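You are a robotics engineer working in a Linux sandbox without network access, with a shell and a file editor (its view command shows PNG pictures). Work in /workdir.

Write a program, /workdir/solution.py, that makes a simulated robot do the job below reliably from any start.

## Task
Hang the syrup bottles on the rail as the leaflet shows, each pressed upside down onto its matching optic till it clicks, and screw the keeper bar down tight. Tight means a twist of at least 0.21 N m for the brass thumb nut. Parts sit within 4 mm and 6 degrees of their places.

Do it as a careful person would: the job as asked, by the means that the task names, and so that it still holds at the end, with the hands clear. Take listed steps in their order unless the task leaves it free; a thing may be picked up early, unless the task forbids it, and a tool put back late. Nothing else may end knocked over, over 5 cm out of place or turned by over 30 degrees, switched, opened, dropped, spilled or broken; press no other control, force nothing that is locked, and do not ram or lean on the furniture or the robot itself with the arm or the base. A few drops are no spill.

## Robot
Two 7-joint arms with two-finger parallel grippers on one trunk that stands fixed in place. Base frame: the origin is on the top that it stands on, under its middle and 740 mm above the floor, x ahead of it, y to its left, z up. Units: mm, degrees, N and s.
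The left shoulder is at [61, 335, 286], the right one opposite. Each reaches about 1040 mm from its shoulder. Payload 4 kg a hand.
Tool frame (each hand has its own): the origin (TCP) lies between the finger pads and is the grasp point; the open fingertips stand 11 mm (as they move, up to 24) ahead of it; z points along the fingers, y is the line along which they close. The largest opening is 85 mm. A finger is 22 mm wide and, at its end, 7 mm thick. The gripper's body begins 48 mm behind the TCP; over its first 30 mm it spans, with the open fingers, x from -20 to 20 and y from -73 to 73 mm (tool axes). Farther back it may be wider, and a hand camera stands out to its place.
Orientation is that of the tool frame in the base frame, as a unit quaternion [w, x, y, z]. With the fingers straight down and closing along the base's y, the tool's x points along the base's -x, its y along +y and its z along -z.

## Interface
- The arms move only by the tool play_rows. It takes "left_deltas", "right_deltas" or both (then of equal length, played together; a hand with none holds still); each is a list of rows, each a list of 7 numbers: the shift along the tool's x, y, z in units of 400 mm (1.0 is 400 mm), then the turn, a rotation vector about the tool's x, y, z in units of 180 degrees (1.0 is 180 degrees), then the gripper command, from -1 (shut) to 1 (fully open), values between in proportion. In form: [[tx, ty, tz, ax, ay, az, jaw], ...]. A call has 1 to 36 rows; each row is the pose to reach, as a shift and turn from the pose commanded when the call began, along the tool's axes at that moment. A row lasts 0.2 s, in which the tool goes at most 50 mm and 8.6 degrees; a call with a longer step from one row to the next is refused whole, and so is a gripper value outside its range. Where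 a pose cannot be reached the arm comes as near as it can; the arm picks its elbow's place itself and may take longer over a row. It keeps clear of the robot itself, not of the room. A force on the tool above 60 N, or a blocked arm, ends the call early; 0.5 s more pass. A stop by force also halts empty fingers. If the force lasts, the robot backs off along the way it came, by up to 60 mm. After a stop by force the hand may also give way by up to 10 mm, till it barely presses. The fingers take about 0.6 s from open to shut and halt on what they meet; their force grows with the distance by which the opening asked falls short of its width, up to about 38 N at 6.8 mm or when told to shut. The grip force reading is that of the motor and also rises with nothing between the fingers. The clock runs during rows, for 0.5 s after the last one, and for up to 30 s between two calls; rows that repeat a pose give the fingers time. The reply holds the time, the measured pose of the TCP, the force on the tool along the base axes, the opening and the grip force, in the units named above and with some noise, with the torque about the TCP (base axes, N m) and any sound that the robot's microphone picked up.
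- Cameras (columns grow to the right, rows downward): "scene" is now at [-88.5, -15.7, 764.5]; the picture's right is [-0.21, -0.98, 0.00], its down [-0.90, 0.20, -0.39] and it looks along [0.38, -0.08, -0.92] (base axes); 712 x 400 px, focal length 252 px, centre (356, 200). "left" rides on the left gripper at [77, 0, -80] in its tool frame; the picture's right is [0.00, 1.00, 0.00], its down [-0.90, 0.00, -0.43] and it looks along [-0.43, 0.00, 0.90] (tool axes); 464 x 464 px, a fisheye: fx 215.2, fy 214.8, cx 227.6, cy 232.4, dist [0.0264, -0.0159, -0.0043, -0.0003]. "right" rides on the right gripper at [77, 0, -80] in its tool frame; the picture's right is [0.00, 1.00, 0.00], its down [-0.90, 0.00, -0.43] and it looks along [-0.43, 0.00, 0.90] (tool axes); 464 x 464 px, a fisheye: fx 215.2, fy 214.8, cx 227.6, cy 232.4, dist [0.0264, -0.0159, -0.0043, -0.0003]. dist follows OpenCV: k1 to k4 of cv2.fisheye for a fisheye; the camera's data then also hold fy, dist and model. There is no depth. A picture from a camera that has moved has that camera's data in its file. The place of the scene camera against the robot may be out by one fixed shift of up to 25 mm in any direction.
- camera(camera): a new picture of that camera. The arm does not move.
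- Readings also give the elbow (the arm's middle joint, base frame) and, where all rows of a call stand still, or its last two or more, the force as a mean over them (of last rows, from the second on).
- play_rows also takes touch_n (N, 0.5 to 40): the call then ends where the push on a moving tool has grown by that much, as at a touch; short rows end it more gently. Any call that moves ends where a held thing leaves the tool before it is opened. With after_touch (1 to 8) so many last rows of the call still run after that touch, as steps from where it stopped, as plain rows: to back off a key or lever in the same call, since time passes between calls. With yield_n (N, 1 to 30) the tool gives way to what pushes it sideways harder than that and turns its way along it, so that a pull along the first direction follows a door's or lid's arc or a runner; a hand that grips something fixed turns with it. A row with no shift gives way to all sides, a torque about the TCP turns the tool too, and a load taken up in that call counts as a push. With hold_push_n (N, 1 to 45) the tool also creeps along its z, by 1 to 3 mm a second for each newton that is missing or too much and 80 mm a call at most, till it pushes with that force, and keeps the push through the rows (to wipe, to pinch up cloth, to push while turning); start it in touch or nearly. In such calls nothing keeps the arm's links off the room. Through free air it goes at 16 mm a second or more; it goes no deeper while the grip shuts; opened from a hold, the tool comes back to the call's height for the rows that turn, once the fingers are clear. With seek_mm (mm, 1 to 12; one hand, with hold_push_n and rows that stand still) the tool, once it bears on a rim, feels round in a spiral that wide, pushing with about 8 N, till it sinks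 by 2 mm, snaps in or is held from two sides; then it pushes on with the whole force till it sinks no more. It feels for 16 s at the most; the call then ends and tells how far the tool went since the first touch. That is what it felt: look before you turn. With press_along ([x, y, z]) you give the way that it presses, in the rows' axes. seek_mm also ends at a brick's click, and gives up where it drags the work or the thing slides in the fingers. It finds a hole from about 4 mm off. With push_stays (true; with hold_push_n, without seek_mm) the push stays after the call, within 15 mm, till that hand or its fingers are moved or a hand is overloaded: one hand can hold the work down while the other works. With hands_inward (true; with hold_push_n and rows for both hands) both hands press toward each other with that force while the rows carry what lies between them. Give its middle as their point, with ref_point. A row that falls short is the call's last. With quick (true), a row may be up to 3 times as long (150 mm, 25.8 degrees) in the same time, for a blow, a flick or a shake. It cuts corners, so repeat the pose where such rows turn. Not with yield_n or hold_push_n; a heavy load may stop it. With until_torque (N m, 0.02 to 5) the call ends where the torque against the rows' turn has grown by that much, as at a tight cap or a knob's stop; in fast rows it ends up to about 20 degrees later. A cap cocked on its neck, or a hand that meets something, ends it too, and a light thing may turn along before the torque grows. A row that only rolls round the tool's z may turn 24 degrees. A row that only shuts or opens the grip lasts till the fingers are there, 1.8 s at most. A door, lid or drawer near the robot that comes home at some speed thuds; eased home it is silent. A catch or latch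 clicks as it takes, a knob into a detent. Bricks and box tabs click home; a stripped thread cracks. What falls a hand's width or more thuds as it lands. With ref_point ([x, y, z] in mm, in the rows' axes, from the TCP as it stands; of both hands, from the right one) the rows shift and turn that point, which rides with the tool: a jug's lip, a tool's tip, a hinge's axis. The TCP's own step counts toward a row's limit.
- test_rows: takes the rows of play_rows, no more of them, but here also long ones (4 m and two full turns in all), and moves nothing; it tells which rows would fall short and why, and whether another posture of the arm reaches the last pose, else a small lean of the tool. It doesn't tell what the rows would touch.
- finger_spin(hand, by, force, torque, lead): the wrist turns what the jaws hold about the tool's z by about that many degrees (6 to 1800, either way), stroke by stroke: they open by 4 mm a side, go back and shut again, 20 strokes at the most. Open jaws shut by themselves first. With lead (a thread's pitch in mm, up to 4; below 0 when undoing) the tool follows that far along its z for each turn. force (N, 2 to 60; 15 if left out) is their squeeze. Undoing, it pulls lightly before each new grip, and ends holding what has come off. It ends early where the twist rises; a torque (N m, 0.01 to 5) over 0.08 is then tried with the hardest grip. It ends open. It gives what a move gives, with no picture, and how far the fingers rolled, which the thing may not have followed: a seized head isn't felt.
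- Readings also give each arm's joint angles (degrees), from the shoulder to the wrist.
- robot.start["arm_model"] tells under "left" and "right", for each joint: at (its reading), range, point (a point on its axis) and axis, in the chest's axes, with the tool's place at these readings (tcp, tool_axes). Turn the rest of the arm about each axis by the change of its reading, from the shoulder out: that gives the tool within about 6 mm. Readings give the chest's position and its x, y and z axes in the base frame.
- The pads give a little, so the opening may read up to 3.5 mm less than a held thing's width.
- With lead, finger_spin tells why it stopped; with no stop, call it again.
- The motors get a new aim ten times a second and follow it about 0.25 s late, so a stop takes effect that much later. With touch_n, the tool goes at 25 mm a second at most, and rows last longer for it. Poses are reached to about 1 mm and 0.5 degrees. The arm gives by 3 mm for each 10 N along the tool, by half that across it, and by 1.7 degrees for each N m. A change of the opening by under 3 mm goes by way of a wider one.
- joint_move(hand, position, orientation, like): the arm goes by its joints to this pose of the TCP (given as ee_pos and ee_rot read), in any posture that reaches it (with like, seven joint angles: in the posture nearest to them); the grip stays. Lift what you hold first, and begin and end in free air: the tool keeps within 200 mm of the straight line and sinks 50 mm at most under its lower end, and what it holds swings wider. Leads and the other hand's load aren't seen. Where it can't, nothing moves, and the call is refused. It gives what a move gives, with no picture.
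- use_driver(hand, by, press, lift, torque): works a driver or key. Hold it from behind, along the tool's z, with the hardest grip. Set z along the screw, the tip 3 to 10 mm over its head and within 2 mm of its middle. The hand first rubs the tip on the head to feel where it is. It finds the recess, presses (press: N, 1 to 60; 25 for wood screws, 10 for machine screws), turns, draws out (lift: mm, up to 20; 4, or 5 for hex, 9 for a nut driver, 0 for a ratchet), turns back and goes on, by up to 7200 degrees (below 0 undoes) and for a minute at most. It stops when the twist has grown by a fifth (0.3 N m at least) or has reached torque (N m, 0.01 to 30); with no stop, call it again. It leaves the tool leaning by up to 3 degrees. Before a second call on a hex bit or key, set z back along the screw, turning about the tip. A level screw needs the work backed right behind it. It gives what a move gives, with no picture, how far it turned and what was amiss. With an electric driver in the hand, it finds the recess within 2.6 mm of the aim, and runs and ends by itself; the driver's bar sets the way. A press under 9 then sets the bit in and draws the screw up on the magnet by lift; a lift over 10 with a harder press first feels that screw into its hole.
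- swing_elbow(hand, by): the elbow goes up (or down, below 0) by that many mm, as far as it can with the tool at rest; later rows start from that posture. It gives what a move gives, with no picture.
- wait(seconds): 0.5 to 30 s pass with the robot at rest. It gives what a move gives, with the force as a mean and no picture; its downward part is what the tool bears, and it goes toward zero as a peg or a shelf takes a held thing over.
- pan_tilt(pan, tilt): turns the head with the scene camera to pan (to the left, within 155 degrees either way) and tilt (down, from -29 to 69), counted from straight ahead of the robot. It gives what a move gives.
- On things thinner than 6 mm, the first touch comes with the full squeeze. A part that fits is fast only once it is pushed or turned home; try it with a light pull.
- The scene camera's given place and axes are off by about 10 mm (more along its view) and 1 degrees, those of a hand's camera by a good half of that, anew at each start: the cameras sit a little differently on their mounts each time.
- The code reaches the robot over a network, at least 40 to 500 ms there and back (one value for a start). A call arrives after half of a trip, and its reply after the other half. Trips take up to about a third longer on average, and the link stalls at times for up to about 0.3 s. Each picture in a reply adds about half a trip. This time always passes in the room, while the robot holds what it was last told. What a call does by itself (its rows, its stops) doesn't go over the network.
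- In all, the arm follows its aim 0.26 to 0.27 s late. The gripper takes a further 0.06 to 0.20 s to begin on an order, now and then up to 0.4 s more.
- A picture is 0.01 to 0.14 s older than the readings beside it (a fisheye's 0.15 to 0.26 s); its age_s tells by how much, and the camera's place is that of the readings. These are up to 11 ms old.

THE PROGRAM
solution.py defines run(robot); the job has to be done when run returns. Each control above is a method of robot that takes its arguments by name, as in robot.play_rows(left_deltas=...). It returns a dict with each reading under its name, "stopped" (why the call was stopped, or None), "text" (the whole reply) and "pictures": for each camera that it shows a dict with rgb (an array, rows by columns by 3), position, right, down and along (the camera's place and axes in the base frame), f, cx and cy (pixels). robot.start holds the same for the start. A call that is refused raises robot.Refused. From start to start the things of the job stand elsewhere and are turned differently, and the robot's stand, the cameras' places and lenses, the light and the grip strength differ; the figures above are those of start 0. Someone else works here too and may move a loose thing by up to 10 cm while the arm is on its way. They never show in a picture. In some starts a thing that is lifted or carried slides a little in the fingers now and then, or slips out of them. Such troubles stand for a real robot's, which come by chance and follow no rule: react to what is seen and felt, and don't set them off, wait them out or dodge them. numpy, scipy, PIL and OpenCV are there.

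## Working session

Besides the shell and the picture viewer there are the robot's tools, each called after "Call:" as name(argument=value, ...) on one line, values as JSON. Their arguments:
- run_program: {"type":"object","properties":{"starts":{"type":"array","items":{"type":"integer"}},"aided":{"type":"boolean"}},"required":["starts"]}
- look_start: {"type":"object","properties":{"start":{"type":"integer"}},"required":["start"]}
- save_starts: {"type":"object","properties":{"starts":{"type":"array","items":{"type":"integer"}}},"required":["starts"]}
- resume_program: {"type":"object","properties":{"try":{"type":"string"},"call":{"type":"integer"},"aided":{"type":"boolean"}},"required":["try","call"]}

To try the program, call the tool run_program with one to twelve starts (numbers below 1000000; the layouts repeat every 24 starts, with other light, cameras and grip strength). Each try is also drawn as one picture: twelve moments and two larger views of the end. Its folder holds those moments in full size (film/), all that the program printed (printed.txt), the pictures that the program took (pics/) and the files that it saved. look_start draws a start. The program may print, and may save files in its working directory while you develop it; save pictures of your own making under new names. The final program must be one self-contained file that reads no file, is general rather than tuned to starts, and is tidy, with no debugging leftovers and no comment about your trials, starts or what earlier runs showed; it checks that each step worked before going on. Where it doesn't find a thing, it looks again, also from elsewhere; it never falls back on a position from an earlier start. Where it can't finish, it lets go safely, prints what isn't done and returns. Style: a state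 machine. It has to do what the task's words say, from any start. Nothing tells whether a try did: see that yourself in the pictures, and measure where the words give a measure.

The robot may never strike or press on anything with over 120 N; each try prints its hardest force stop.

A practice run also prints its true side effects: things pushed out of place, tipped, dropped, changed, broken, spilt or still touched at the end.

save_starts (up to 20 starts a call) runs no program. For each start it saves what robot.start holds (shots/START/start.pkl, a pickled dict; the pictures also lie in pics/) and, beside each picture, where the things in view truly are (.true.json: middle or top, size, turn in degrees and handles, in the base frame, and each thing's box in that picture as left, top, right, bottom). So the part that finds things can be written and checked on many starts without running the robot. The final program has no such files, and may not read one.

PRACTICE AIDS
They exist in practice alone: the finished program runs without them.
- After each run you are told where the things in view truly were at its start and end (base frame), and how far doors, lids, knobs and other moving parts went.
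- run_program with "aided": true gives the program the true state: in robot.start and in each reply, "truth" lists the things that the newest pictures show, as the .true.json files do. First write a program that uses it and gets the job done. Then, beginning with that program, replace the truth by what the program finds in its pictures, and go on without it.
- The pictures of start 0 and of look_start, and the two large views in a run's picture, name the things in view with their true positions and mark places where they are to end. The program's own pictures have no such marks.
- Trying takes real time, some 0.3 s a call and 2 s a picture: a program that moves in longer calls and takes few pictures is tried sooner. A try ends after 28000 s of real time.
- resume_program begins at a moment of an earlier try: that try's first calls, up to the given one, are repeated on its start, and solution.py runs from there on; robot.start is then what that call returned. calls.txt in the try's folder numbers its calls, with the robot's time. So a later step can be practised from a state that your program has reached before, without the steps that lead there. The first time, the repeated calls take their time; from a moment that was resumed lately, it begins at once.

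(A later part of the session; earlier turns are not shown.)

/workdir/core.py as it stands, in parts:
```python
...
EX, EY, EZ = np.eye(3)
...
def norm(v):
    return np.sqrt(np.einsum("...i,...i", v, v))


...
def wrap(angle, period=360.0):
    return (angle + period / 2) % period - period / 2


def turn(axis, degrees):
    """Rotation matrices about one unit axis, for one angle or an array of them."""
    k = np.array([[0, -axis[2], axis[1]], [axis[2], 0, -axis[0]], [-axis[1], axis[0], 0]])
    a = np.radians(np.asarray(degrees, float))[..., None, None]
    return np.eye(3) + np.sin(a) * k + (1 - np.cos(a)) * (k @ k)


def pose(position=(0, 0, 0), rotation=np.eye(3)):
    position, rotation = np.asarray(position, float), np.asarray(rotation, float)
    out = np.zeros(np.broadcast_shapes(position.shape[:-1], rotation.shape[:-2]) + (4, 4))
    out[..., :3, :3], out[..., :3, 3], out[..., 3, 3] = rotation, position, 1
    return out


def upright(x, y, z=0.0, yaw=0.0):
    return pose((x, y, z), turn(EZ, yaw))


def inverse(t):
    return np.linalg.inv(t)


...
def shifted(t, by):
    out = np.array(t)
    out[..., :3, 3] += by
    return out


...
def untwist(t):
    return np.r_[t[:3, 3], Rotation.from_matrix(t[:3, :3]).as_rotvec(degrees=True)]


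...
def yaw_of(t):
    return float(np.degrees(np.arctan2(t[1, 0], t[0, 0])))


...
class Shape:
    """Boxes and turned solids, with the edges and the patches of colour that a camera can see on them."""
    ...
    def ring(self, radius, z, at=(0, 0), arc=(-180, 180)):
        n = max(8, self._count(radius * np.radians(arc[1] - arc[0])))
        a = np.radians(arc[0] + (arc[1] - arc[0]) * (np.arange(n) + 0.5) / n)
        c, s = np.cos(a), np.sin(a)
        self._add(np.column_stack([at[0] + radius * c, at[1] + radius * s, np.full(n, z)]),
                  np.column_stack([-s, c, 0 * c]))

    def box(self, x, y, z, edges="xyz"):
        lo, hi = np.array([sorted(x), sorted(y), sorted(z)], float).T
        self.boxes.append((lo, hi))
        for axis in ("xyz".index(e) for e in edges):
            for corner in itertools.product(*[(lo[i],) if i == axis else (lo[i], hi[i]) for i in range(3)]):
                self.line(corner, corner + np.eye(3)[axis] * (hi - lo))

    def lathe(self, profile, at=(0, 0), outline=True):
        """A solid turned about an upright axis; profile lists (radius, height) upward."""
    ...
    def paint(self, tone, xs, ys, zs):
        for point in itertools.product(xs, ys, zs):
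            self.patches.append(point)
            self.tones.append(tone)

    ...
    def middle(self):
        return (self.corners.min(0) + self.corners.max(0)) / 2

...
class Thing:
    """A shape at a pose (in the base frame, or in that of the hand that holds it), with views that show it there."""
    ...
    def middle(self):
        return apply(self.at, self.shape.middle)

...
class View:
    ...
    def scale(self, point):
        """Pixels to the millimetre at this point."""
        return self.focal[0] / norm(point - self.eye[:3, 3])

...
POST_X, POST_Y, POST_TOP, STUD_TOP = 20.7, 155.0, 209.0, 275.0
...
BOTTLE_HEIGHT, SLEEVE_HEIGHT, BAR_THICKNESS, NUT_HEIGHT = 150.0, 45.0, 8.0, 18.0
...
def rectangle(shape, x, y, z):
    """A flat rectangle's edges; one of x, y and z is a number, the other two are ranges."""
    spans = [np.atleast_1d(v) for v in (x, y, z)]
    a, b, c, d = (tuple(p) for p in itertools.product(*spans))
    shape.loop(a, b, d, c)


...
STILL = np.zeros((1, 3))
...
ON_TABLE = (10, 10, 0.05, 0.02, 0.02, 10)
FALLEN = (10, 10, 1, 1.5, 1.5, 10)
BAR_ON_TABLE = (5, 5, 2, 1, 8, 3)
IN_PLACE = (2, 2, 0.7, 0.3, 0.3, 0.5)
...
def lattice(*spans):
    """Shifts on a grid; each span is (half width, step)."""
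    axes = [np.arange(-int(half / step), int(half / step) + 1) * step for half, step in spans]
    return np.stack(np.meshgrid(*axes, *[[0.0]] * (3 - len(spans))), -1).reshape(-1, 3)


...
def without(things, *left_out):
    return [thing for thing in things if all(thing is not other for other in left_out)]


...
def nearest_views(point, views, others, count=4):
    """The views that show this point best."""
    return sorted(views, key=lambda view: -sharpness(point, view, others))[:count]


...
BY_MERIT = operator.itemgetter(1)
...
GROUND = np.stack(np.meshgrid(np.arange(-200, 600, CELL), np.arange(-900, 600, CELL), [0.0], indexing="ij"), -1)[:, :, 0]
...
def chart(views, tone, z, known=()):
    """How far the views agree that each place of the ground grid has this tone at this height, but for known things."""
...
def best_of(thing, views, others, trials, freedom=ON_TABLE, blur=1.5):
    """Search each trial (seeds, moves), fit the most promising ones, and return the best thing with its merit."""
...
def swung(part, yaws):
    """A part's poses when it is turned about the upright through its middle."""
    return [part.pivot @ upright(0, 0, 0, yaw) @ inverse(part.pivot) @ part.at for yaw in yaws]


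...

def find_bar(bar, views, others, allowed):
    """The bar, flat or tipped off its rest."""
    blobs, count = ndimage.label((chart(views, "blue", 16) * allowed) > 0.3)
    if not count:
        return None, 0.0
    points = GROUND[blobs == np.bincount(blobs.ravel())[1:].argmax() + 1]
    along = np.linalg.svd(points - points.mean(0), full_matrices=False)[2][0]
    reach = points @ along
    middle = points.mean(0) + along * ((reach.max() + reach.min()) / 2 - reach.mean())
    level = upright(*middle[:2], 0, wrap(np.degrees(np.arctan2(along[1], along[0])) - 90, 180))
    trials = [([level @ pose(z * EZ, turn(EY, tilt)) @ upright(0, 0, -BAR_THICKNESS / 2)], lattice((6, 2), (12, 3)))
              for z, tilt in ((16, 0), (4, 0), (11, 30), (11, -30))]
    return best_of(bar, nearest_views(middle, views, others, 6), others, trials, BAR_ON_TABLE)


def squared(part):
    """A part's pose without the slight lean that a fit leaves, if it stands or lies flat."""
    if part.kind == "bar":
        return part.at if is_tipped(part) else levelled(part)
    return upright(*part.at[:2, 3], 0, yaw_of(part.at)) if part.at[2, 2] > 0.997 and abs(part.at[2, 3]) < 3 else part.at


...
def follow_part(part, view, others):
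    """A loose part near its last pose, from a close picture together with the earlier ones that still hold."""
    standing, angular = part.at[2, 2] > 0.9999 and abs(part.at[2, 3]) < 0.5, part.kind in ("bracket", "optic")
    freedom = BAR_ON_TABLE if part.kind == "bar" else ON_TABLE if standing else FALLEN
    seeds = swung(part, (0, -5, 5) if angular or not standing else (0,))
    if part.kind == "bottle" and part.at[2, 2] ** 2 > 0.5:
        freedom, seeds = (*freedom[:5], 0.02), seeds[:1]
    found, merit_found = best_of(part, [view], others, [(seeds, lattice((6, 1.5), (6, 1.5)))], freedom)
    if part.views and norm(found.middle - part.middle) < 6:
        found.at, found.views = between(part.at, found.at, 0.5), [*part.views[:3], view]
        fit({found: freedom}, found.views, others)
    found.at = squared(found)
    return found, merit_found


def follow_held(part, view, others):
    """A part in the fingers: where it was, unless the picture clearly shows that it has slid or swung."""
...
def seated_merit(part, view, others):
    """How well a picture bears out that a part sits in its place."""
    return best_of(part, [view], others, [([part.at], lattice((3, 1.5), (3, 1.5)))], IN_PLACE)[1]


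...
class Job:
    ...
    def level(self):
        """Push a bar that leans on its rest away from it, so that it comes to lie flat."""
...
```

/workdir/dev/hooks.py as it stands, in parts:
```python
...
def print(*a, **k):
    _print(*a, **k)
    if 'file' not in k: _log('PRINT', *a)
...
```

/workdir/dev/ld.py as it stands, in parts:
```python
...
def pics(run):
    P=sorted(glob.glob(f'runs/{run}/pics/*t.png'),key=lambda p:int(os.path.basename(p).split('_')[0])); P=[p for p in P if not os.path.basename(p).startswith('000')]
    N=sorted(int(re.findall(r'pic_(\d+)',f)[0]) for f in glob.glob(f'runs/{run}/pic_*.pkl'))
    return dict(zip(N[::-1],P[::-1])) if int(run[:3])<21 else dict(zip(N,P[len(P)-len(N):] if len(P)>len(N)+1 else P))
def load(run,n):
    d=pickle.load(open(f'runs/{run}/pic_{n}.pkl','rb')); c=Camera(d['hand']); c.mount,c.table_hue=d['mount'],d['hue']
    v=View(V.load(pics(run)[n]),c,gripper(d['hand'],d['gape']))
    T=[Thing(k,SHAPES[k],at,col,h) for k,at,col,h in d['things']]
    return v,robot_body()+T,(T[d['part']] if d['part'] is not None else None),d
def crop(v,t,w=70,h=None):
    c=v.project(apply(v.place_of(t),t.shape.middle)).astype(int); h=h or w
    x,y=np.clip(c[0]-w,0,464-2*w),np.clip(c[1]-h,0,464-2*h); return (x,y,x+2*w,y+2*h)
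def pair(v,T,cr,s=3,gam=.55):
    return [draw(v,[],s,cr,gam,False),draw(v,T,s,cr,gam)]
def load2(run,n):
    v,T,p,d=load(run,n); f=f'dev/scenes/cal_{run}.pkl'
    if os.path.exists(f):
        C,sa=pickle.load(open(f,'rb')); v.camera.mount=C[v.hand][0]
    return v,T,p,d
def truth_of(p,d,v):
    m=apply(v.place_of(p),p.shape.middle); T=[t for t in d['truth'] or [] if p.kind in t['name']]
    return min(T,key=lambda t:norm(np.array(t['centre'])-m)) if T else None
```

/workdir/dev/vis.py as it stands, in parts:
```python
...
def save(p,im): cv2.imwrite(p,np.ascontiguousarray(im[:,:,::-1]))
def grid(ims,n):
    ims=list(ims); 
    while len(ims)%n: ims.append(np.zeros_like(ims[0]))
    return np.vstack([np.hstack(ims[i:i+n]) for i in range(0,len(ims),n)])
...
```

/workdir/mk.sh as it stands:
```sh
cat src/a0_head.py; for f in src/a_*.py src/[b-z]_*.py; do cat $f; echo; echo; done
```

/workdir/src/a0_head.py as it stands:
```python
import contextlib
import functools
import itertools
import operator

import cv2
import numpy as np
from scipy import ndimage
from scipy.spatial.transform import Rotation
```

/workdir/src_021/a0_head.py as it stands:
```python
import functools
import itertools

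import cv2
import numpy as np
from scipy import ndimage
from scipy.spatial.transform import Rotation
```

View /workdir/v/a.png

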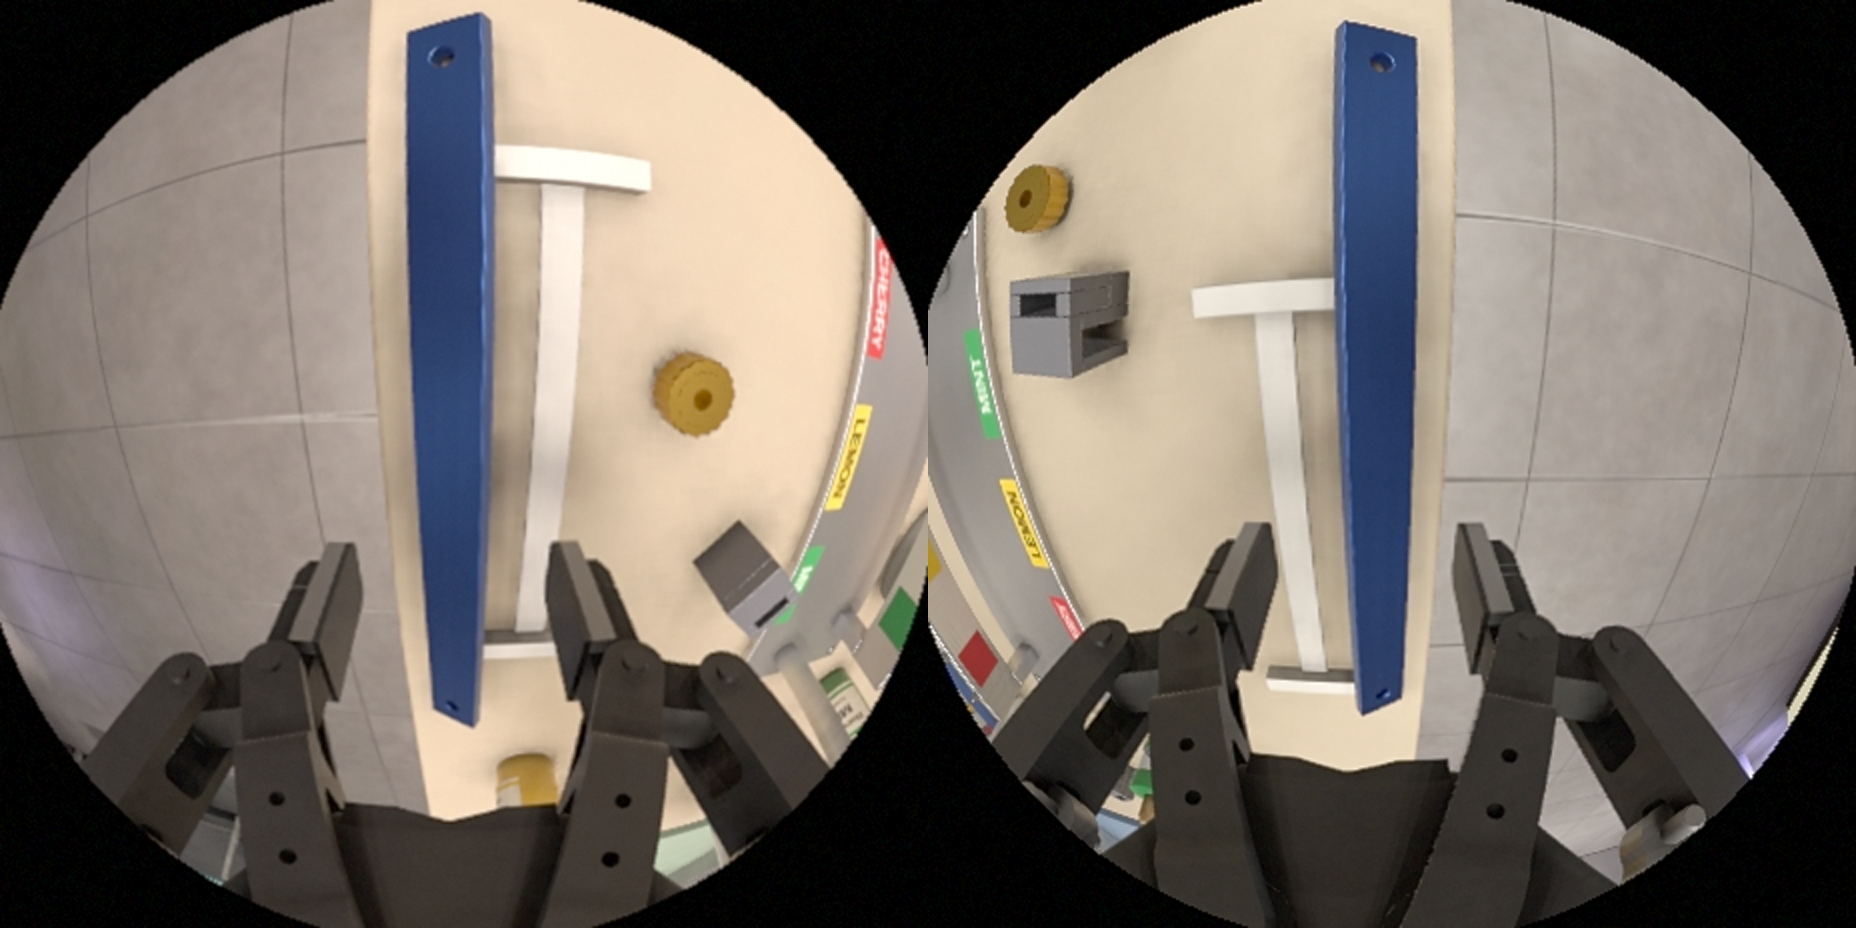

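```bash
cd /workdir; cat > dev/b2.py <<'P'
from dev.ld import *
import core,sys
def make_bar():
    s = Shape(8.0)
    s.box((-15, 15), (-172, 172), (0, BAR_THICKNESS), edges="y")
    s.spacing = 1.5
    for y in (-1, 1):
        rectangle(s, (-15, 15), 172 * y, (0, BAR_THICKNESS))
        for z in (0, BAR_THICKNESS):
            s.ring(5, z, (0, POST_Y * y))
    s.paint("blue", [-9, 9], [-167, *range(-135, 136, 30), 167], [BAR_THICKNESS])
    return s
S=make_bar()
def go(run,N,free):
    VS=[]
    for n in N: v,T,p,d=load2(run,n); VS.append(v)
    v,T,p,d=load2(run,max(N[-1],first(run)))
    b=next(t for t in T if t.kind=='bar'); T=[t for t in T if t is not b and not t.hand]
    tr=[t for n in pics(run) if n<=max(N[-1],40) for t in (pickle.load(open(f'runs/{run}/pic_{n}.pkl','rb'))['truth'] or []) if 'bar' in t['name']]
    bar=Thing('bar',S,b.at); level=upright(*b.middle[:2],0,yaw_of(b.at)); out=[]
    for z,tilt in ((16,0),(4,0),(11,31),(11,-31)):
        f,m=best_of(bar,VS,T,[([level@pose(z*EZ,turn(EY,tilt))@upright(0,0,-4)],lattice((6,1.5),(9,1.5)))],free)
        out.append('%.2f z%4.1f r%3.0f'%(m,f.middle[2],-np.degrees(np.arcsin(f.at[2,0]))))
    print(run,N[0],len(N),' | '.join(out),'T',*( [tr[-1]['centre'][2],tr[-1]['tilt']] if tr else []))
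def first(run): return next(n for n in pics(run) if any(t[0]=='bar' for t in pickle.load(open(f'runs/{run}/pic_{n}.pkl','rb'))['things']))
for free in ((5,5,.5,.3,2,3),(5,5,2,1,8,3)):
  print(free)
  for run in ['022_start4','022_start9','022_start22','022_start15','021_start60','021_start62','021_start63']:
    P=list(pics(run)); go(run,P[:6],free)
    for n in P[6:]:
        d=pickle.load(open(f'runs/{run}/pic_{n}.pkl','rb'))
        if d['part'] is not None and d['things'][d['part']][0]=='bar':
            if d['things'][d['part']][3]: break
            go(run,[n],free)
P
export OMP_NUM_THREADS=1; python -m dev.b2
```

```text
(5, 5, 0.5, 0.3, 2, 3)
022_start4 6 6 0.49 z15.7 r -1 | 0.46 z 4.5 r -1 | 0.56 z10.8 r 27 | 0.46 z11.1 r-29 T 11.0 30
022_start4 128 1 0.59 z15.6 r -0 | 0.69 z 4.1 r -0 | 0.81 z10.8 r 33 | 0.57 z11.0 r-30 T 11.0 30
022_start4 135 1 0.63 z16.1 r -0 | 0.68 z 4.0 r  0 | 0.75 z11.1 r 32 | 0.60 z11.2 r-32 T 11.0 30
022_start9 7 6 0.80 z15.3 r -7 | 0.80 z 4.9 r -5 | 0.75 z11.3 r 20 | 0.83 z11.9 r-29 T 12.0 36
022_start22 7 6 0.50 z15.2 r  1 | 0.46 z 4.5 r -5 | 0.54 z11.2 r 19 | 0.47 z10.6 r-29 T 11.0 30
022_start22 100 1 0.69 z15.7 r -1 | 0.72 z 4.4 r  0 | 0.83 z10.9 r 33 | 0.64 z11.1 r-29 T 11.0 30
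022_start22 103 1 0.69 z15.9 r -0 | 0.72 z 4.1 r  1 | 0.78 z10.9 r 31 | 0.64 z11.0 r-30 T 11.0 30
022_start15 5 6 0.75 z15.7 r  1 | 0.67 z 4.8 r -1 | 0.76 z12.4 r 13 | 0.71 z11.8 r-30 T 16.0 0
022_start15 243 1 0.79 z16.2 r -0 | 0.70 z 4.6 r -0 | 0.67 z11.3 r 28 | 0.66 z11.2 r-29 T 16.0 0Traceback (most recent call last):
  File "<frozen runpy>", line 203, in _run_module_as_main
  File "<frozen runpy>", line 88, in _run_code
  File "/workdir/dev/b2.py", line 29, in <module>
    P=list(pics(run)); go(run,P[:6],free)
                       ~~^^^^^^^^^^^^^^^^
  File "/workdir/dev/b2.py", line 17, in go
    v,T,p,d=load2(run,max(N[-1],first(run)))
                                ~~~~~^^^^^
  File "/workdir/dev/b2.py", line 25, in first
    def first(run): return next(n for n in pics(run) if any(t[0]=='bar' for t in pickle.load(open(f'runs/{run}/pic_{n}.pkl','rb'))['things']))
                           ~~~~^^^^^^^^^^^^^^^^^^^^^^^^^^^^^^^^^^^^^^^^^^^^^^^^^^^^^^^^^^^^^^^^^^^^^^^^^^^^^^^^^^^^^^^^^^^^^^^^^^^^^^^^^^^^^^^
StopIteration
```

```bash
cd /workdir; cat src/f_plan.py; sed -n 75,135p src/e_arm.py; cat dev/ed.py
```

```text
def robot_body():
    """The robot's own fixed parts: the mast between the arms, and the arms' columns."""
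    foot = make_solid(((-135, 64), (-33, 33), (0, 128)), ((-215, -45), (-90, 90), (690, 840)),
                      lathes=[([(53, 0), (53, 58)], (-8, 0))])
    pole = make_solid(((-38, 38), (-23, 23), (0, 660)))
    column = make_solid(lathes=[([(48, 0), (48, 205)], (0, 0))])
    return [Thing("robot", foot, np.eye(4)), Thing("robot", pole, pose((0, 0, 100), turn(EY, -14.5))),
            Thing("robot", column, upright(61, 335)), Thing("robot", column, upright(61, -335))]


class Space:
    """The free space for one arm, with its fingers and its load as they are or will be."""

    def __init__(self, arm, obstacles, other_balls, wall, opening, load=None):
        self.arm, self.obstacles, self.other, self.wall = arm, obstacles, other_balls, wall
        self.hand_balls = tool_balls(opening)
        if load is not None:
            kind, in_hand = load
            balls = np.array(LOAD_BALLS[kind], float)
            self.hand_balls = np.vstack([self.hand_balls, np.column_stack([apply(in_hand, balls[:, :3]), balls[:, 3]])])

    def _gaps(self, centres, radii, cap):
        flat, r = centres.reshape(-1, 3), np.tile(radii, len(centres))
        gap = np.minimum(flat[:, 2], flat[:, 0] - self.wall) - r
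        for thing in self.obstacles:
            hull = apply(thing.at, thing.shape.corners)
            reach = (r + cap)[:, None]
            near = np.flatnonzero(((flat > hull.min(0) - reach) & (flat < hull.max(0) + reach)).all(1))
            if len(near):
                gap[near] = np.minimum(gap[near], thing.shape.distance(apply(inverse(thing.at), flat[near])) - r[near])
        squares = (flat ** 2).sum(1)[:, None] - 2 * flat @ self.other[:, :3].T + (self.other[:, :3] ** 2).sum(1)
        gap = np.minimum(gap, (np.sqrt(np.maximum(squares, 0)) - self.other[:, 3]).min(1) - r)
        return np.minimum(gap.reshape(centres.shape[:2]).min(1), cap)

    def _column_gaps(self, centres, radii):
        offset = centres - self.arm.shoulder
        offset[..., 2] = np.maximum(offset[..., 2], 0)
        return (norm(offset) - radii - 48).min(1)

    def hand_gap(self, tools, cap=40.0):
        """The least gap of the hand and its load, for each tool pose."""
        centres, radii = apply(tools, self.hand_balls[:, :3]), self.hand_balls[:, 3]
        return np.minimum(self._gaps(centres, radii, cap), self._column_gaps(centres, radii))

    def gap(self, q, cap=40.0):
        """The least gap of the whole arm, for each posture."""
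        tools, links = self.arm.links(q)
        radii = self.arm.LINK_RADII
        gap = np.minimum(self.hand_gap(tools, cap), self._gaps(links[:, 2:], radii[2:], cap))
        gap = np.minimum(gap, self._column_gaps(links[:, 10:], radii[10:] - 8))
        own = apply(inverse(tools), links[:, :8])
        apart = norm(own[:, :, None] - self.hand_balls[:, :3]) - self.hand_balls[:, 3] - (radii[:8, None] - 8)
        return np.minimum(gap, apart.min((1, 2)))

    def passable(self, a, b, need):
        """Whether the straight way in joint space keeps the gap; need holds it for both ends and between."""
        n = int(np.sum(np.abs(b - a) * [10, 12, 8, 8, 4, 5, 2]) / 45) + 2
        share = np.linspace(0, 1, n)
        for part in (share[2::4], share):
            q = a + (b - a) * part[:, None]
            if len(q) and (self.gap(q) < need(q)).any():
                return False
        return True

    def route(self, start, goal, rng, margin=22.0, tries=500):
        """Joint waypoints from start to goal, or None."""
        ends = np.array([start, goal])
        at_ends = np.minimum(self.gap(ends) - 2, margin)

        def need(q):
            away = np.abs(q[:, None] - ends).max(2)
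            return np.minimum((at_ends + 0.6 * np.maximum(away - 8, 0)).min(1), margin)

        if self.passable(start, goal, need):
            return [start, goal]
        low = np.maximum(ends.min(0) - 45, self.arm.limits[:, 0] + 6)
        high = np.minimum(ends.max(0) + 45, self.arm.limits[:, 1] - 6)
        trees = [([start], [-1]), ([goal], [-1])]

        def grow(tree, toward, stride):
            nodes, parents = tree
            i = int(norm((np.array(nodes) - toward) * [1, 1, 1, 1, 0.5, 0.6, 0.3]).argmin())
            step = toward - nodes[i]
            new = nodes[i] + step * min(1, stride / (np.abs(step).max() + 1e-9))
            if not self.passable(nodes[i], new, need):
                return None
            nodes.append(new)
            parents.append(i)
            return new

        def branch(tree):
            nodes, parents = tree
            i = len(nodes) - 1
            while i >= 0:
                yield nodes[i]
                i = parents[i]

        for attempt in range(tries):
            new = grow(trees[attempt % 2], rng.uniform(low, high), rng.uniform(15, 60))
            if new is not None and grow(trees[1 - attempt % 2], new, 360) is not None:
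                return self._shorten(list(branch(trees[0]))[::-1] + list(branch(trees[1]))[1:], need)
        return None

    def _shorten(self, path, need):
        for _ in range(2):
            path = [p for a, b in zip(path, path[1:]) for p in (a, (a + b) / 2)] + path[-1:]
            out, i = [path[0]], 0
            while i < len(path) - 1:
                i = next(j for j in range(len(path) - 1, i, -1) if j == i + 1 or self.passable(path[i], path[j], need))
                out.append(path[i])
            path = out[::-1]
        return path


def rate_strokes(space, stations):
    """Rate straight strokes of the tool through the stations, each an array with one pose for each candidate.

    The work is done at the first station, and the stroke is entered at the second. Returns three arrays,
    over the postures that can do it: the candidate, the merit, and the posture at the entry.
    """
    arm, alive = space.arm, np.arange(len(stations[0]))
    for tools in stations:
        alive = alive[space.hand_gap(tools[alive], cap=1.0) > 0] if len(alive) else alive
    first, index = arm.postures(stations[0][alive]) if len(alive) else (np.zeros((0, 7)), alive)
    index, merit, entry = alive[index], np.full(len(first), 100.0), first
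    for number, tools in enumerate(stations):
        if not len(index):
            return index, merit, entry
        q, reached = arm.follow(tools[index], first, rounds=6)
        ease = np.min([arm.room(q) - 3, np.abs(q[:, 5]) - 10, q[:, 3] - 16], axis=0)
        keep = np.flatnonzero(reached & (ease > 0) & (np.abs(q - first).max(1) < 50))
        gap = space.gap(q[keep], cap=12.0) if len(keep) else np.zeros(0)
        keep, gap = keep[gap > 0], gap[gap > 0]
        entry = q if number == 1 else entry
        first, entry, index = first[keep], entry[keep], index[keep]
        merit = np.min([merit[keep], 2 * np.minimum(ease[keep], 15), 18 + gap], axis=0)
    if len(index):
        elbow = arm.forward(first)[1][:, 3, 2]
        merit = merit - np.maximum(0, 560 - elbow) / 15 - np.maximum(0, np.abs(first[:, 2]) - 100) / 10
    return index, merit, entry
        """Tool poses and the centres of the link balls: shoulder, upper arm, elbow, forearm, wrist."""
        tool, p, a = self.forward(q)
        shoulder, elbow, wrist = p[:, 1], p[:, 3], p[:, 5]
        centres = [shoulder + 14 * a[:, 1], shoulder - 14 * a[:, 1]]
        centres += [shoulder + (elbow - shoulder) * s / 6 for s in range(1, 6)]
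        centres += [elbow + 14 * a[:, 3], elbow - 14 * a[:, 3]]
        centres += [elbow + (wrist - elbow) * s / 5 for s in range(1, 5)]
        centres += [wrist + 14 * a[:, 5], wrist - 14 * a[:, 5]]
        return tool, np.stack(centres, 1)

    def balls(self, q, opening):
        """Balls (x, y, z, radius) that hold the whole arm in one posture."""
        (tool,), (links,) = self.links(q)
        own = tool_balls(opening)
        return np.vstack([np.column_stack([links, self.LINK_RADII]), np.column_stack([apply(tool, own[:, :3]), own[:, 3]])])

    def follow(self, goal, q, rounds=8):
        """The postures nearest to q that reach the goal poses, and which of them did."""
        q = np.array(np.atleast_2d(q), float)
        for left in range(rounds, -1, -1):
            tool, points, axes = self.forward(q)
            spin = Rotation.from_matrix(goal[..., :3, :3] @ tool[:, :3, :3].transpose(0, 2, 1)).as_rotvec()
            miss = np.hstack([(goal[..., :3, 3] - tool[:, :3, 3]) / 300, spin])
            worst = np.abs(miss).max(1)
            if not left or worst.max() < 3e-4:
                return q, worst < 2e-3
            j = np.concatenate([np.cross(axes, tool[:, None, :3, 3] - points) / 300, axes], 2)
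            step = (j @ np.linalg.solve(j.transpose(0, 2, 1) @ j + 3e-4 * np.eye(6), miss[..., None]))[..., 0]
            q += np.degrees(step * np.minimum(1, 0.4 / (np.abs(step).max(1, keepdims=True) + 1e-9)))

    def room(self, q):
        """Degrees to the nearest joint limit."""
        return np.minimum(q - self.limits[:, 0], self.limits[:, 1] - q).min(-1)

    def postures(self, goals, swings=np.arange(-100, 101, 20)):
        """Postures for each goal pose over the elbow's swing, with the index of the goal that each one reaches."""
        index = np.repeat(np.arange(len(goals)), len(swings))
        swing = np.radians(np.tile(swings, len(goals)))[:, None]
        wrist = (goals[:, :3, 3] - self.HAND * goals[:, :3, 2] - self.shoulder)[index]
        span, along = norm(wrist)[:, None], unit(wrist)
        cosine = np.clip((self.UPPER ** 2 + span ** 2 - self.FORE ** 2) / (2 * self.UPPER * span), -1, 0.999)
        up = unit(EZ - along * along[:, 2:])
        upper = cosine * along + np.sqrt(1 - cosine ** 2) * (np.cos(swing) * up + np.sin(swing) * np.cross(along, up))

        def aim(v):
            return np.degrees([np.arctan2(v[:, 1], v[:, 0]), np.arccos(np.clip(v[:, 2], -1, 1))])

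        a1, a2 = aim(upper)
        frame = turn(EZ, a1) @ turn(EY, a2)
        a3, a4 = aim(np.einsum("nji,nj->ni", frame, unit(wrist - self.UPPER * upper)))
        rest = (frame @ turn(EZ, a3) @ turn(EY, a4)).transpose(0, 2, 1) @ goals[index, :3, :3]
        a = np.column_stack([a1, a2, a3, a4, *aim(rest[:, :, 2]), np.degrees(np.arctan2(-rest[:, 2, 1], rest[:, 2, 0]))])
        a = np.vstack([a, a * [1, -1, 1, 1, 1, 1, 1] + [180, 0, 180, 0, 0, 0, 0]])
        a = np.vstack([a, a * [1, 1, 1, 1, 1, -1, 1] + [0, 0, 0, 0, 180, 0, 180]])
        q, index = wrap(a * self.signs), np.tile(index, 4)
        keep = (self.room(q) > 0) & (np.tile(span[:, 0], 4) < self.UPPER + self.FORE)
        q, index = q[keep], index[keep]
        if not len(q):
            return q, index
        q, reached = self.follow(goals[index], q, rounds=5)
        return q[reached], index[reached]
def sub(f,a,b,n=1):
    f='src/'+f+'.py' if '/' not in f else f
    s=open(f).read(); assert s.count(a)>=1,(f,a); open(f,'w').write(s.replace(a,b) if n==0 else s.replace(a,b,n))
def cut(f,a,b,new):
    f='src/'+f+'.py' if '/' not in f else f
    s=open(f).read(); i=s.index(a); j=s.index(b,i) if b else len(s); open(f,'w').write(s[:i]+new+s[j:])
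```

```bash
cd /workdir; for r in runs/02[01]_*; do echo "== $r: $(grep -c . $r/log.txt) $(grep PRINT $r/log.txt | tr '\n' ' ' | cut -c1-260)"; done
```

```text
== runs/020_start53: 149 PRINT Done. 
== runs/020_start54: 87 PRINT Setback: the bar did not go home. PRINT Giving up: no recovery. 
== runs/020_start55: 87 PRINT Setback: the bar did not go home. PRINT Giving up: no recovery. 
== runs/020_start56: 151 PRINT Done. 
== runs/020_start58: 153 PRINT Done. 
== runs/020_start59: 385 PRINT The sleeve is not where it was. PRINT The sleeve is not where it was. PRINT The sleeve is not where it was. PRINT The sleeve is not where it was. PRINT The sleeve is not where it was. PRINT The sleeve is not where it was. PRINT The sleeve is not where it
== runs/021_start60: 7 
== runs/021_start61: 21 
== runs/021_start62: 520 PRINT Trouble: the bracket did not go home. PRINT Done: the bottles hang, and both nuts are tight. 
== runs/021_start63: 7 
== runs/021_start64: 16 
== runs/021_start65: 16 
== runs/021_start66: 26 
== runs/021_start67: 13 
== runs/021_start68: 16 
== runs/021_start69: 7 
== runs/021_start70: 619 PRINT Trouble: the fingers met something on their way to the bracket. PRINT Trouble: the left arm was stopped: stopped (left hand): the held thing left the tool; the commanded pose is now the measured one. PRINT The yellow bottle has left the fingers. PRINT Tr
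== runs/021_start71: 990 PRINT Trouble: the bracket did not go home. PRINT Trouble: the bracket did not go home. PRINT Trouble: the green optic did not go home. PRINT Trouble: the green optic did not go home. PRINT Trouble: the green optic did not go home. PRINT Trouble: the fingers n
```

```bash
cd /workdir; for r in runs/0*_start*; do n=$(grep -c "left the tool" $r/calls.txt 2>/dev/null); m=$(grep -c "left the tool" $r/log.txt 2>/dev/null); [ "$m" != "0" -a -n "$m" ] && { echo "== $r $m"; grep -B4 -A3 "left the tool" $r/log.txt | cut -c1-200 | head -24; }; done 2>&1 | head -90
```

```text
== runs/019_start55 2
   follow_part nut 0.82 change [ 0.9  1.1 -0.  -0.   0.  -0. ]
grasp #130 t=274 cpu=49 wall=36:10
   #132 play_rows {'touch_n': 5} pos [399.6 125.2  25.5] F [ 0.4  1.1 -0.8] w 51.4 | None | 
carry #134 t=281 cpu=49 wall=36:17
   #135 joint_move {} pos [396.8  26.5 231.6] F [-1.4 -0.6  2.4] w 0.0 | stopped (left hand): the held thing left the tool; the commanded pose is now the measured one | heard: thud
PRINT Setback: the left arm was stopped: stopped (left hand): the held thing left the tool; the commanded pose is now the measured one.
recover #135 t=285 cpu=49 wall=36:23
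PRINT Giving up: no recovery.
== runs/021_start70 2
reach #447 t=1078 cpu=197 wall=29:36
   #449 play_rows {'touch_n': 5} pos [303.8 264.   66.3] F [0.1 0.  0.5] w 73.2 | None | 
grasp #449 t=1082 cpu=197 wall=29:40
carry #451 t=1085 cpu=197 wall=29:45
   #454 joint_move {} pos [248.  -37.9 214.9] F [-1.3 -0.8 -0.1] w 0.1 | stopped (left hand): the held thing left the tool; the commanded pose is now the measured one | heard: thud, thud
PRINT Trouble: the left arm was stopped: stopped (left hand): the held thing left the tool; the commanded pose is now the measured one.
recover #454 t=1098 cpu=198 wall=30:02
PRINT The yellow bottle has left the fingers.
   #456 play_rows {'touch_n': 8} pos [306.8 -22.9 216.1] F [-0.8 -0.1  0.6] w 72.8 | None | 
```

```bash
cd /workdir; grep -l "thud" runs/*/log.txt runs/*/printed.txt 2>/dev/null | tr '\n' ' '; echo; grep PRINT runs/021_start71/log.txt | cut -c1-120 | uniq -c | head -20; grep -n "thud" runs/021_start71/log.txt | cut -c1-250; cat runs/021_start70/printed.txt | tail -30 | cut -c1-250
```

```text
runs/019_start55/log.txt runs/020_start53/log.txt runs/020_start56/log.txt runs/021_start70/log.txt runs/021_start71/log.txt runs/022_start0/log.txt runs/022_start12/log.txt runs/022_start13/log.txt runs/022_start15/log.txt runs/022_start16/log.txt runs/022_start22/log.txt runs/022_start9/log.txt 
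      2 PRINT Trouble: the bracket did not go home.
      3 PRINT Trouble: the green optic did not go home.
      1 PRINT Trouble: the fingers no longer hold the green bottle.
      1 PRINT The green bottle has left the fingers.
     15 PRINT Trouble: no hand can look there.
427:   #533 play_rows {} pos [ 210.3 -150.7  228.6] F [-0.6  0.2  0.2] w 72.8 | None | heard: thud
Trouble: the fingers met something on their way to the bracket.
Trouble: the left arm was stopped: stopped (left hand): the held thing left the tool; the commanded pose is now the measured one.
The yellow bottle has left the fingers.
Trouble: joint_move was refused: it found no way there; nothing moved.
Trouble: joint_move was refused: it found no way there; nothing moved.
Trouble: joint_move was refused: it found no way there; nothing moved.
Trouble: joint_move was refused: it found no way there; nothing moved.
Trouble: joint_move was refused: it found no way there; nothing moved.
Trouble: joint_move was refused: it found no way there; nothing moved.
Trouble: joint_move was refused: it found no way there; nothing moved.
Trouble: joint_move was refused: it found no way there; nothing moved.
```

```bash
cd /workdir; cp -r src src_022; cat > /tmp/e1.py <<'P'
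from dev.ed import *
cut('d_parts','def make_bar():','    s.paint("blue"','''def make_bar():
    s = Shape(8.0)
    s.box((-15, 15), (-172, 172), (0, BAR_THICKNESS), edges="y")
    s.spacing = 1.5
    for side in (-1, 1):
        rectangle(s, (-15, 15), 172 * side, (0, BAR_THICKNESS))
        for z in (0, BAR_THICKNESS):
            s.ring(5, z, (0, POST_Y * side))
''')
sub('h_fit','BAR_ON_TABLE = (5, 5, 2, 1, 8, 3)','BAR_ON_TABLE = (5, 5, 0.5, 0.3, 2, 3)\nBAR_ANYHOW = (5, 5, 3, 2, 8, 3)')
cut('i_find','def find_bar(','def squared','''def lay_bar(bar, views, others, level, moves):
    """The bar near a level pose: flat on its rest or on the table, tipped off its rest, or else lying anyhow."""
    lies = [level @ pose(z * EZ, turn(EY, roll)) @ pose(-bar.shape.middle)
            for z, roll in ((16, 0), (4, 0), (11.5, 32), (11.5, -32))]
    best = max((best_of(bar, views, others, [([lie], moves)], BAR_ON_TABLE) for lie in lies), key=BY_MERIT)
    anyhow = best_of(bar, views, others, [([best[0].at], STILL)], BAR_ANYHOW)
    return anyhow if anyhow[1] > best[1] + 0.04 else best


def find_bar(bar, views, others, allowed):
    """The bar, by its long patch of blue."""
    blobs, count = ndimage.label((chart(views, "blue", 16) * allowed) > 0.3)
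    if not count:
        return None, 0.0
    points = GROUND[blobs == np.bincount(blobs.ravel())[1:].argmax() + 1]
    along = np.linalg.svd(points - points.mean(0), full_matrices=False)[2][0]
    reach = points @ along
    middle = points.mean(0) + along * ((reach.max() + reach.min()) / 2 - reach.mean())
    level = upright(*middle[:2], 0, wrap(np.degrees(np.arctan2(along[1], along[0])) - 90, 180))
    return lay_bar(bar, nearest_views(middle, views, others, 6), others, level, lattice((6, 2), (12, 3)))


''')
cut('i_find','    standing, angular = part.at','    if part.views and','''    standing, angular = part.at[2, 2] > 0.9999 and abs(part.at[2, 3]) < 0.5, part.kind in ("bracket", "optic")
    freedom, moves = ON_TABLE if standing else FALLEN, lattice((6, 1.5), (6, 1.5))
    seeds = swung(part, (0, -5, 5) if angular or not standing else (0,))
    if part.kind == "bottle" and part.at[2, 2] ** 2 > 0.5:
        freedom, seeds = (*freedom[:5], 0.02), seeds[:1]
    if part.kind == "bar":
        found, merit_found = lay_bar(part, [view], others, shifted(part.pivot, -part.middle * EZ), moves)
    else:
        found, merit_found = best_of(part, [view], others, [(seeds, moves)], freedom)
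''')
sub('i_find','''    if part.views and norm(found.middle - part.middle) < 6:
''','''    if part.views and norm(found.middle - part.middle) < 6 and part.kind != "bar":
''')
P
python /tmp/e1.py 2>&1 || PYTHONPATH=. python /tmp/e1.py; sh mk.sh > core.py; cat > dev/b3.py <<'P'
from dev.ld import *
for run in [r[5:] for r in sorted(glob.glob('runs/02[0-2]_*')+glob.glob('runs/019_*'))]:
    try: P=pics(run)
    except Exception: continue
    for n in P:
        d=pickle.load(open(f'runs/{run}/pic_{n}.pkl','rb'))
        if d['part'] is not None and d['things'][d['part']][0]=='bar':
            v,T,p,d=load2(run,n); O=without(T,p); tr=truth_of(p,d,v)
            if p.hand:
                f,m=follow_held(p,v,O); print(run,n,'held %.2f'%m,untwist(f.at@inverse(p.at)))
            else:
                f,m=follow_part(p,v,O); print(run,n,'free %.2f'%m,f.middle,'roll %.0f pitch %.1f yaw %.1f'%(-np.degrees(np.arcsin(f.at[2,0])),np.degrees(np.arcsin(f.at[2,1])),yaw_of(f.at)),*([tr['centre'],tr['yaw']-90,tr['tilt']] if tr else []), 'seated %.2f'%seated_merit(p,v,O) if p.middle[2]>200 else '')
P
export OMP_NUM_THREADS=1; python -m dev.b3
```

```text
019_start55 122 free 0.48 [ 195.34 -244.62   15.98] roll -0 pitch 0.0 yaw -0.0 [200.0, -241.0, 258.0] 0.0 0 seated 0.76
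019_start55 110 held 0.60 [ 0.    0.   -0.03 -0.    0.03  0.  ]
019_start55 107 held 0.59 [ 0.   -0.   -0.04  0.   -0.01 -0.  ]
019_start55 99 free 0.81 [ 399.94 -240.73   16.37] roll -0 pitch -0.2 yaw -0.2 [400.0, -240.0, 16.0] 0.0 0 
019_start57 106 free 0.73 [ 363.71 -338.17   11.61] roll -37 pitch 0.2 yaw -3.1 [364.0, -338.0, 12.0] -3.0 36 
020_start53 125 free 0.60 [ 195.28 -242.22   15.99] roll -0 pitch 0.0 yaw 0.1 [200.0, -241.0, 258.0] 0.0 0 seated 0.74
020_start53 113 held 0.58 [ 0.08 -0.   -0.23  0.    0.17  0.  ]
020_start53 110 held 0.57 [ 0.37 -0.   -0.34  0.    0.41  0.  ]
020_start53 101 free 0.81 [ 399.75 -239.5    15.93] roll -0 pitch -0.1 yaw -0.1 [400.0, -240.0, 16.0] 0.0 0 
020_start54 104 held 0.57 [-0.   -0.   -0.25  0.    0.01 -0.  ]
020_start54 101 held 0.48 [ 2.44 -0.    1.72  0.    0.16  0.  ]
020_start54 92 free 0.69 [ 417.04 -245.96   16.18] roll -0 pitch -0.1 yaw -2.4 [417.0, -247.0, 16.0] -2.0 0 
020_start55 110 held 0.57 [-0.   -0.   -0.12  0.    0.   -0.  ]
020_start55 107 held 0.56 [ 0.   -0.   -0.15  0.    0.05  0.  ]
020_start55 98 free 0.81 [ 399.7  -240.34   16.55] roll -0 pitch -0.2 yaw -0.2 [400.0, -240.0, 16.0] 0.0 0 
020_start56 132 free 0.53 [ 210.22 -243.99   11.5 ] roll -31 pitch -0.0 yaw 0.3 [201.0, -240.0, 258.0] 0.0 0 seated 0.83
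020_start56 120 held 0.79 [-0.02 -0.   -0.17  0.   -0.01 -0.  ]
020_start56 117 held 0.77 [-0.04  0.   -0.1   0.   -0.   -0.  ]
020_start56 108 free 0.82 [ 424.47 -237.97   16.27] roll -0 pitch -0.2 yaw 2.1 [424.0, -239.0, 16.0] 2.0 0 
020_start58 122 free 0.52 [ 187.65 -243.44   16.  ] roll -0 pitch 0.0 yaw -0.7 [201.0, -241.0, 258.0] 0.0 0 seated 0.81
020_start58 112 held 0.62 [-0.   -0.   -0.09  0.    0.16 -0.  ]
020_start58 109 held 0.61 [ 0.    0.   -0.04 -0.    0.11  0.  ]
020_start58 101 free 0.81 [ 420.04 -268.56   15.84] roll -0 pitch -0.0 yaw -1.6 [419.0, -269.0, 16.0] -2.0 0 
020_start59 397 held 0.73 [ 0.08 -0.   -0.12  0.    0.18  0.  ]
020_start59 394 held 0.72 [ 0.15 -0.   -0.11  0.    0.19 -0.  ]
020_start59 385 free 0.78 [ 398.28 -270.61   16.09] roll -0 pitch -0.2 yaw -0.7 [399.0, -271.0, 16.0] 0.0 0 
021_start62 554 free 0.86 [ 425.33 -210.89   15.72] roll -0 pitch -0.1 yaw -4.1 [426.0, -210.0, 16.0] -4.0 0 
021_start62 563 held 0.83 [ 0.13 -0.   -0.19  0.    0.22 -0.  ]
021_start62 566 held 0.82 [ 0.11 -0.   -0.12  0.    0.16 -0.  ]
021_start62 579 free 0.24 [ 193.38 -242.89   16.  ] roll -0 pitch -0.0 yaw 0.5 [201.0, -239.0, 258.0] 0.0 0 seated 0.84
022_start15 243 free 0.79 [ 417.06 -243.54   16.19] roll -0 pitch -0.1 yaw -0.2 [417.0, -245.0, 16.0] 0.0 0 
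022_start15 251 held 0.75 [ 0.04  0.   -0.01 -0.   -0.03  0.  ]
022_start15 254 held 0.74 [ 0.02  0.   -0.03 -0.   -0.02  0.  ]
022_start15 267 free 0.42 [ 195.84 -238.13   11.5 ] roll -32 pitch -0.0 yaw 0.4 [200.0, -241.0, 258.0] 0.0 0 seated 0.77
022_start22 100 free 0.82 [439.93   3.77  11.2 ] roll 31 pitch 0.1 yaw 0.1 [440.0, 4.0, 11.0] 0.0 30 
022_start22 103 free 0.79 [440.24   4.27  11.17] roll 32 pitch -0.0 yaw -0.0 [440.0, 4.0, 11.0] 0.0 30 
022_start4 128 free 0.80 [390.7  -84.88  11.08] roll 33 pitch -0.1 yaw -0.2 [390.0, -85.0, 11.0] 0.0 30 
022_start4 135 free 0.75 [389.48 -85.41  11.44] roll 32 pitch 0.1 yaw -0.1 [390.0, -85.0, 11.0] 0.0 30 
022_start4 144 held 0.49 [ 2.01  0.    2.3  -0.    0.09 -0.  ]
022_start4 147 held 0.49 [ 0.14  0.   -0.06 -0.    0.13 -0.  ]
022_start4 162 held 0.07 [ 0.04  0.   -0.03 -0.    0.04  0.  ]
022_start4 164 held 0.14 [-0.13 -0.    0.05  0.   -0.08 -0.  ]
022_start4 172 held 0.13 [-0.14 -0.    0.1   0.   -0.12 -0.  ]
022_start4 178 free 0.28 [ 266.46 -252.94   11.51] roll 32 pitch -0.0 yaw -149.8 [286.0, -304.0, 156.0] 30.0 90 
```

```bash
cd /workdir; cat > dev/n1.py <<'P'
from dev.ld import *
def nut(rb,hb,R=15.6,H=18.0):
    s = Shape(1.5)
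    s.lathe([(rb, 0), (rb, hb)]); s.lathe([(R, hb), (R, H)])
    for r, z in ((rb,0),(rb,hb),(R,hb),(R,H),(3.7,0),(3.7,H)): s.ring(r, z)
    return s
run='022_start15'
ims=[]
for N in ((455,464,470,476),(286,300,420,428)):
  P=pics(run); N=[min(P,key=lambda k:abs(k-n)) for n in N]
  for n in N:
    v,T,p,d=load2(run,n); print(n,[(t['centre'],t['yaw'],t['tilt'],t['size']) for t in d['truth'] if 'nut' in t['name']])
for n in (464,470,476):
    v,T,p,d=load2(run,n); tr=[t for t in d['truth'] if 'nut' in t['name'] and t['tilt']>170][0]
    O=[t for t in T if t.kind!='nut']
    res=[]
    for rb in (8,9,10,11):
        for hb in (3,4,5,6,7):
            t=Thing('nut',nut(rb,hb),pose((*tr['centre'][:2],18),turn(EX,180)))
            f,m=best_of(t,[v],O,[([t.at],lattice((3,.5),(3,.5)))]); res.append((round(m,2),rb,hb,f))
    res.sort(key=lambda r:-r[0]); print(n,[r[:3] for r in res[:6]],v.scale(f.middle))
    f=res[0][3]; ims+=pair(v,[f],crop(v,f,29),8,.6)
V.save('v/a.png',V.grid(ims,2))
P
export OMP_NUM_THREADS=1; python -m dev.n1
```

```text
455 [([62.0, -110.0, 9.0], -157.0, 0, [32.0, 30.0, 18.0]), ([380.0, -499.0, 15.0], 132.0, 90, [32.0, 30.0, 18.0])]
464 [([62.0, -110.0, 9.0], -157.0, 0, [32.0, 30.0, 18.0]), ([380.0, -500.0, 56.0], -138.0, 180, [32.0, 30.0, 18.0])]
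470 []
476 []
286 [([62.0, -110.0, 9.0], -157.0, 0, [32.0, 30.0, 18.0]), ([369.0, -245.0, 15.0], -108.0, 90, [32.0, 30.0, 18.0])]
302 [([62.0, -110.0, 9.0], -157.0, 0, [32.0, 30.0, 18.0]), ([369.0, -245.0, 15.0], -108.0, 90, [32.0, 30.0, 18.0])]
423 [([62.0, -110.0, 9.0], -157.0, 0, [32.0, 30.0, 18.0]), ([369.0, -245.0, 15.0], -108.0, 90, [32.0, 30.0, 18.0])]
428 [([62.0, -110.0, 9.0], -157.0, 0, [32.0, 30.0, 18.0]), ([369.0, -245.0, 15.0], -108.0, 90, [32.0, 30.0, 18.0])]
464 [(0.12, 11, 4), (0.11, 8, 3), (0.11, 9, 3), (0.11, 9, 4), (0.11, 10, 3), (0.11, 10, 4)] 1.4728134033291753Traceback (most recent call last):
  File "<frozen runpy>", line 203, in _run_module_as_main
  File "<frozen runpy>", line 88, in _run_code
  File "/workdir/dev/n1.py", line 14, in <module>
    v,T,p,d=load2(run,n); tr=[t for t in d['truth'] if 'nut' in t['name'] and t['tilt']>170][0]
                             ~~~~~~~~~~~~~~~~~~~~~~~~~~~~~~~~~~~~~~~~~~~~~~~~~~~~~~~~~~~~~~~^^^
IndexError: list index out of range
```

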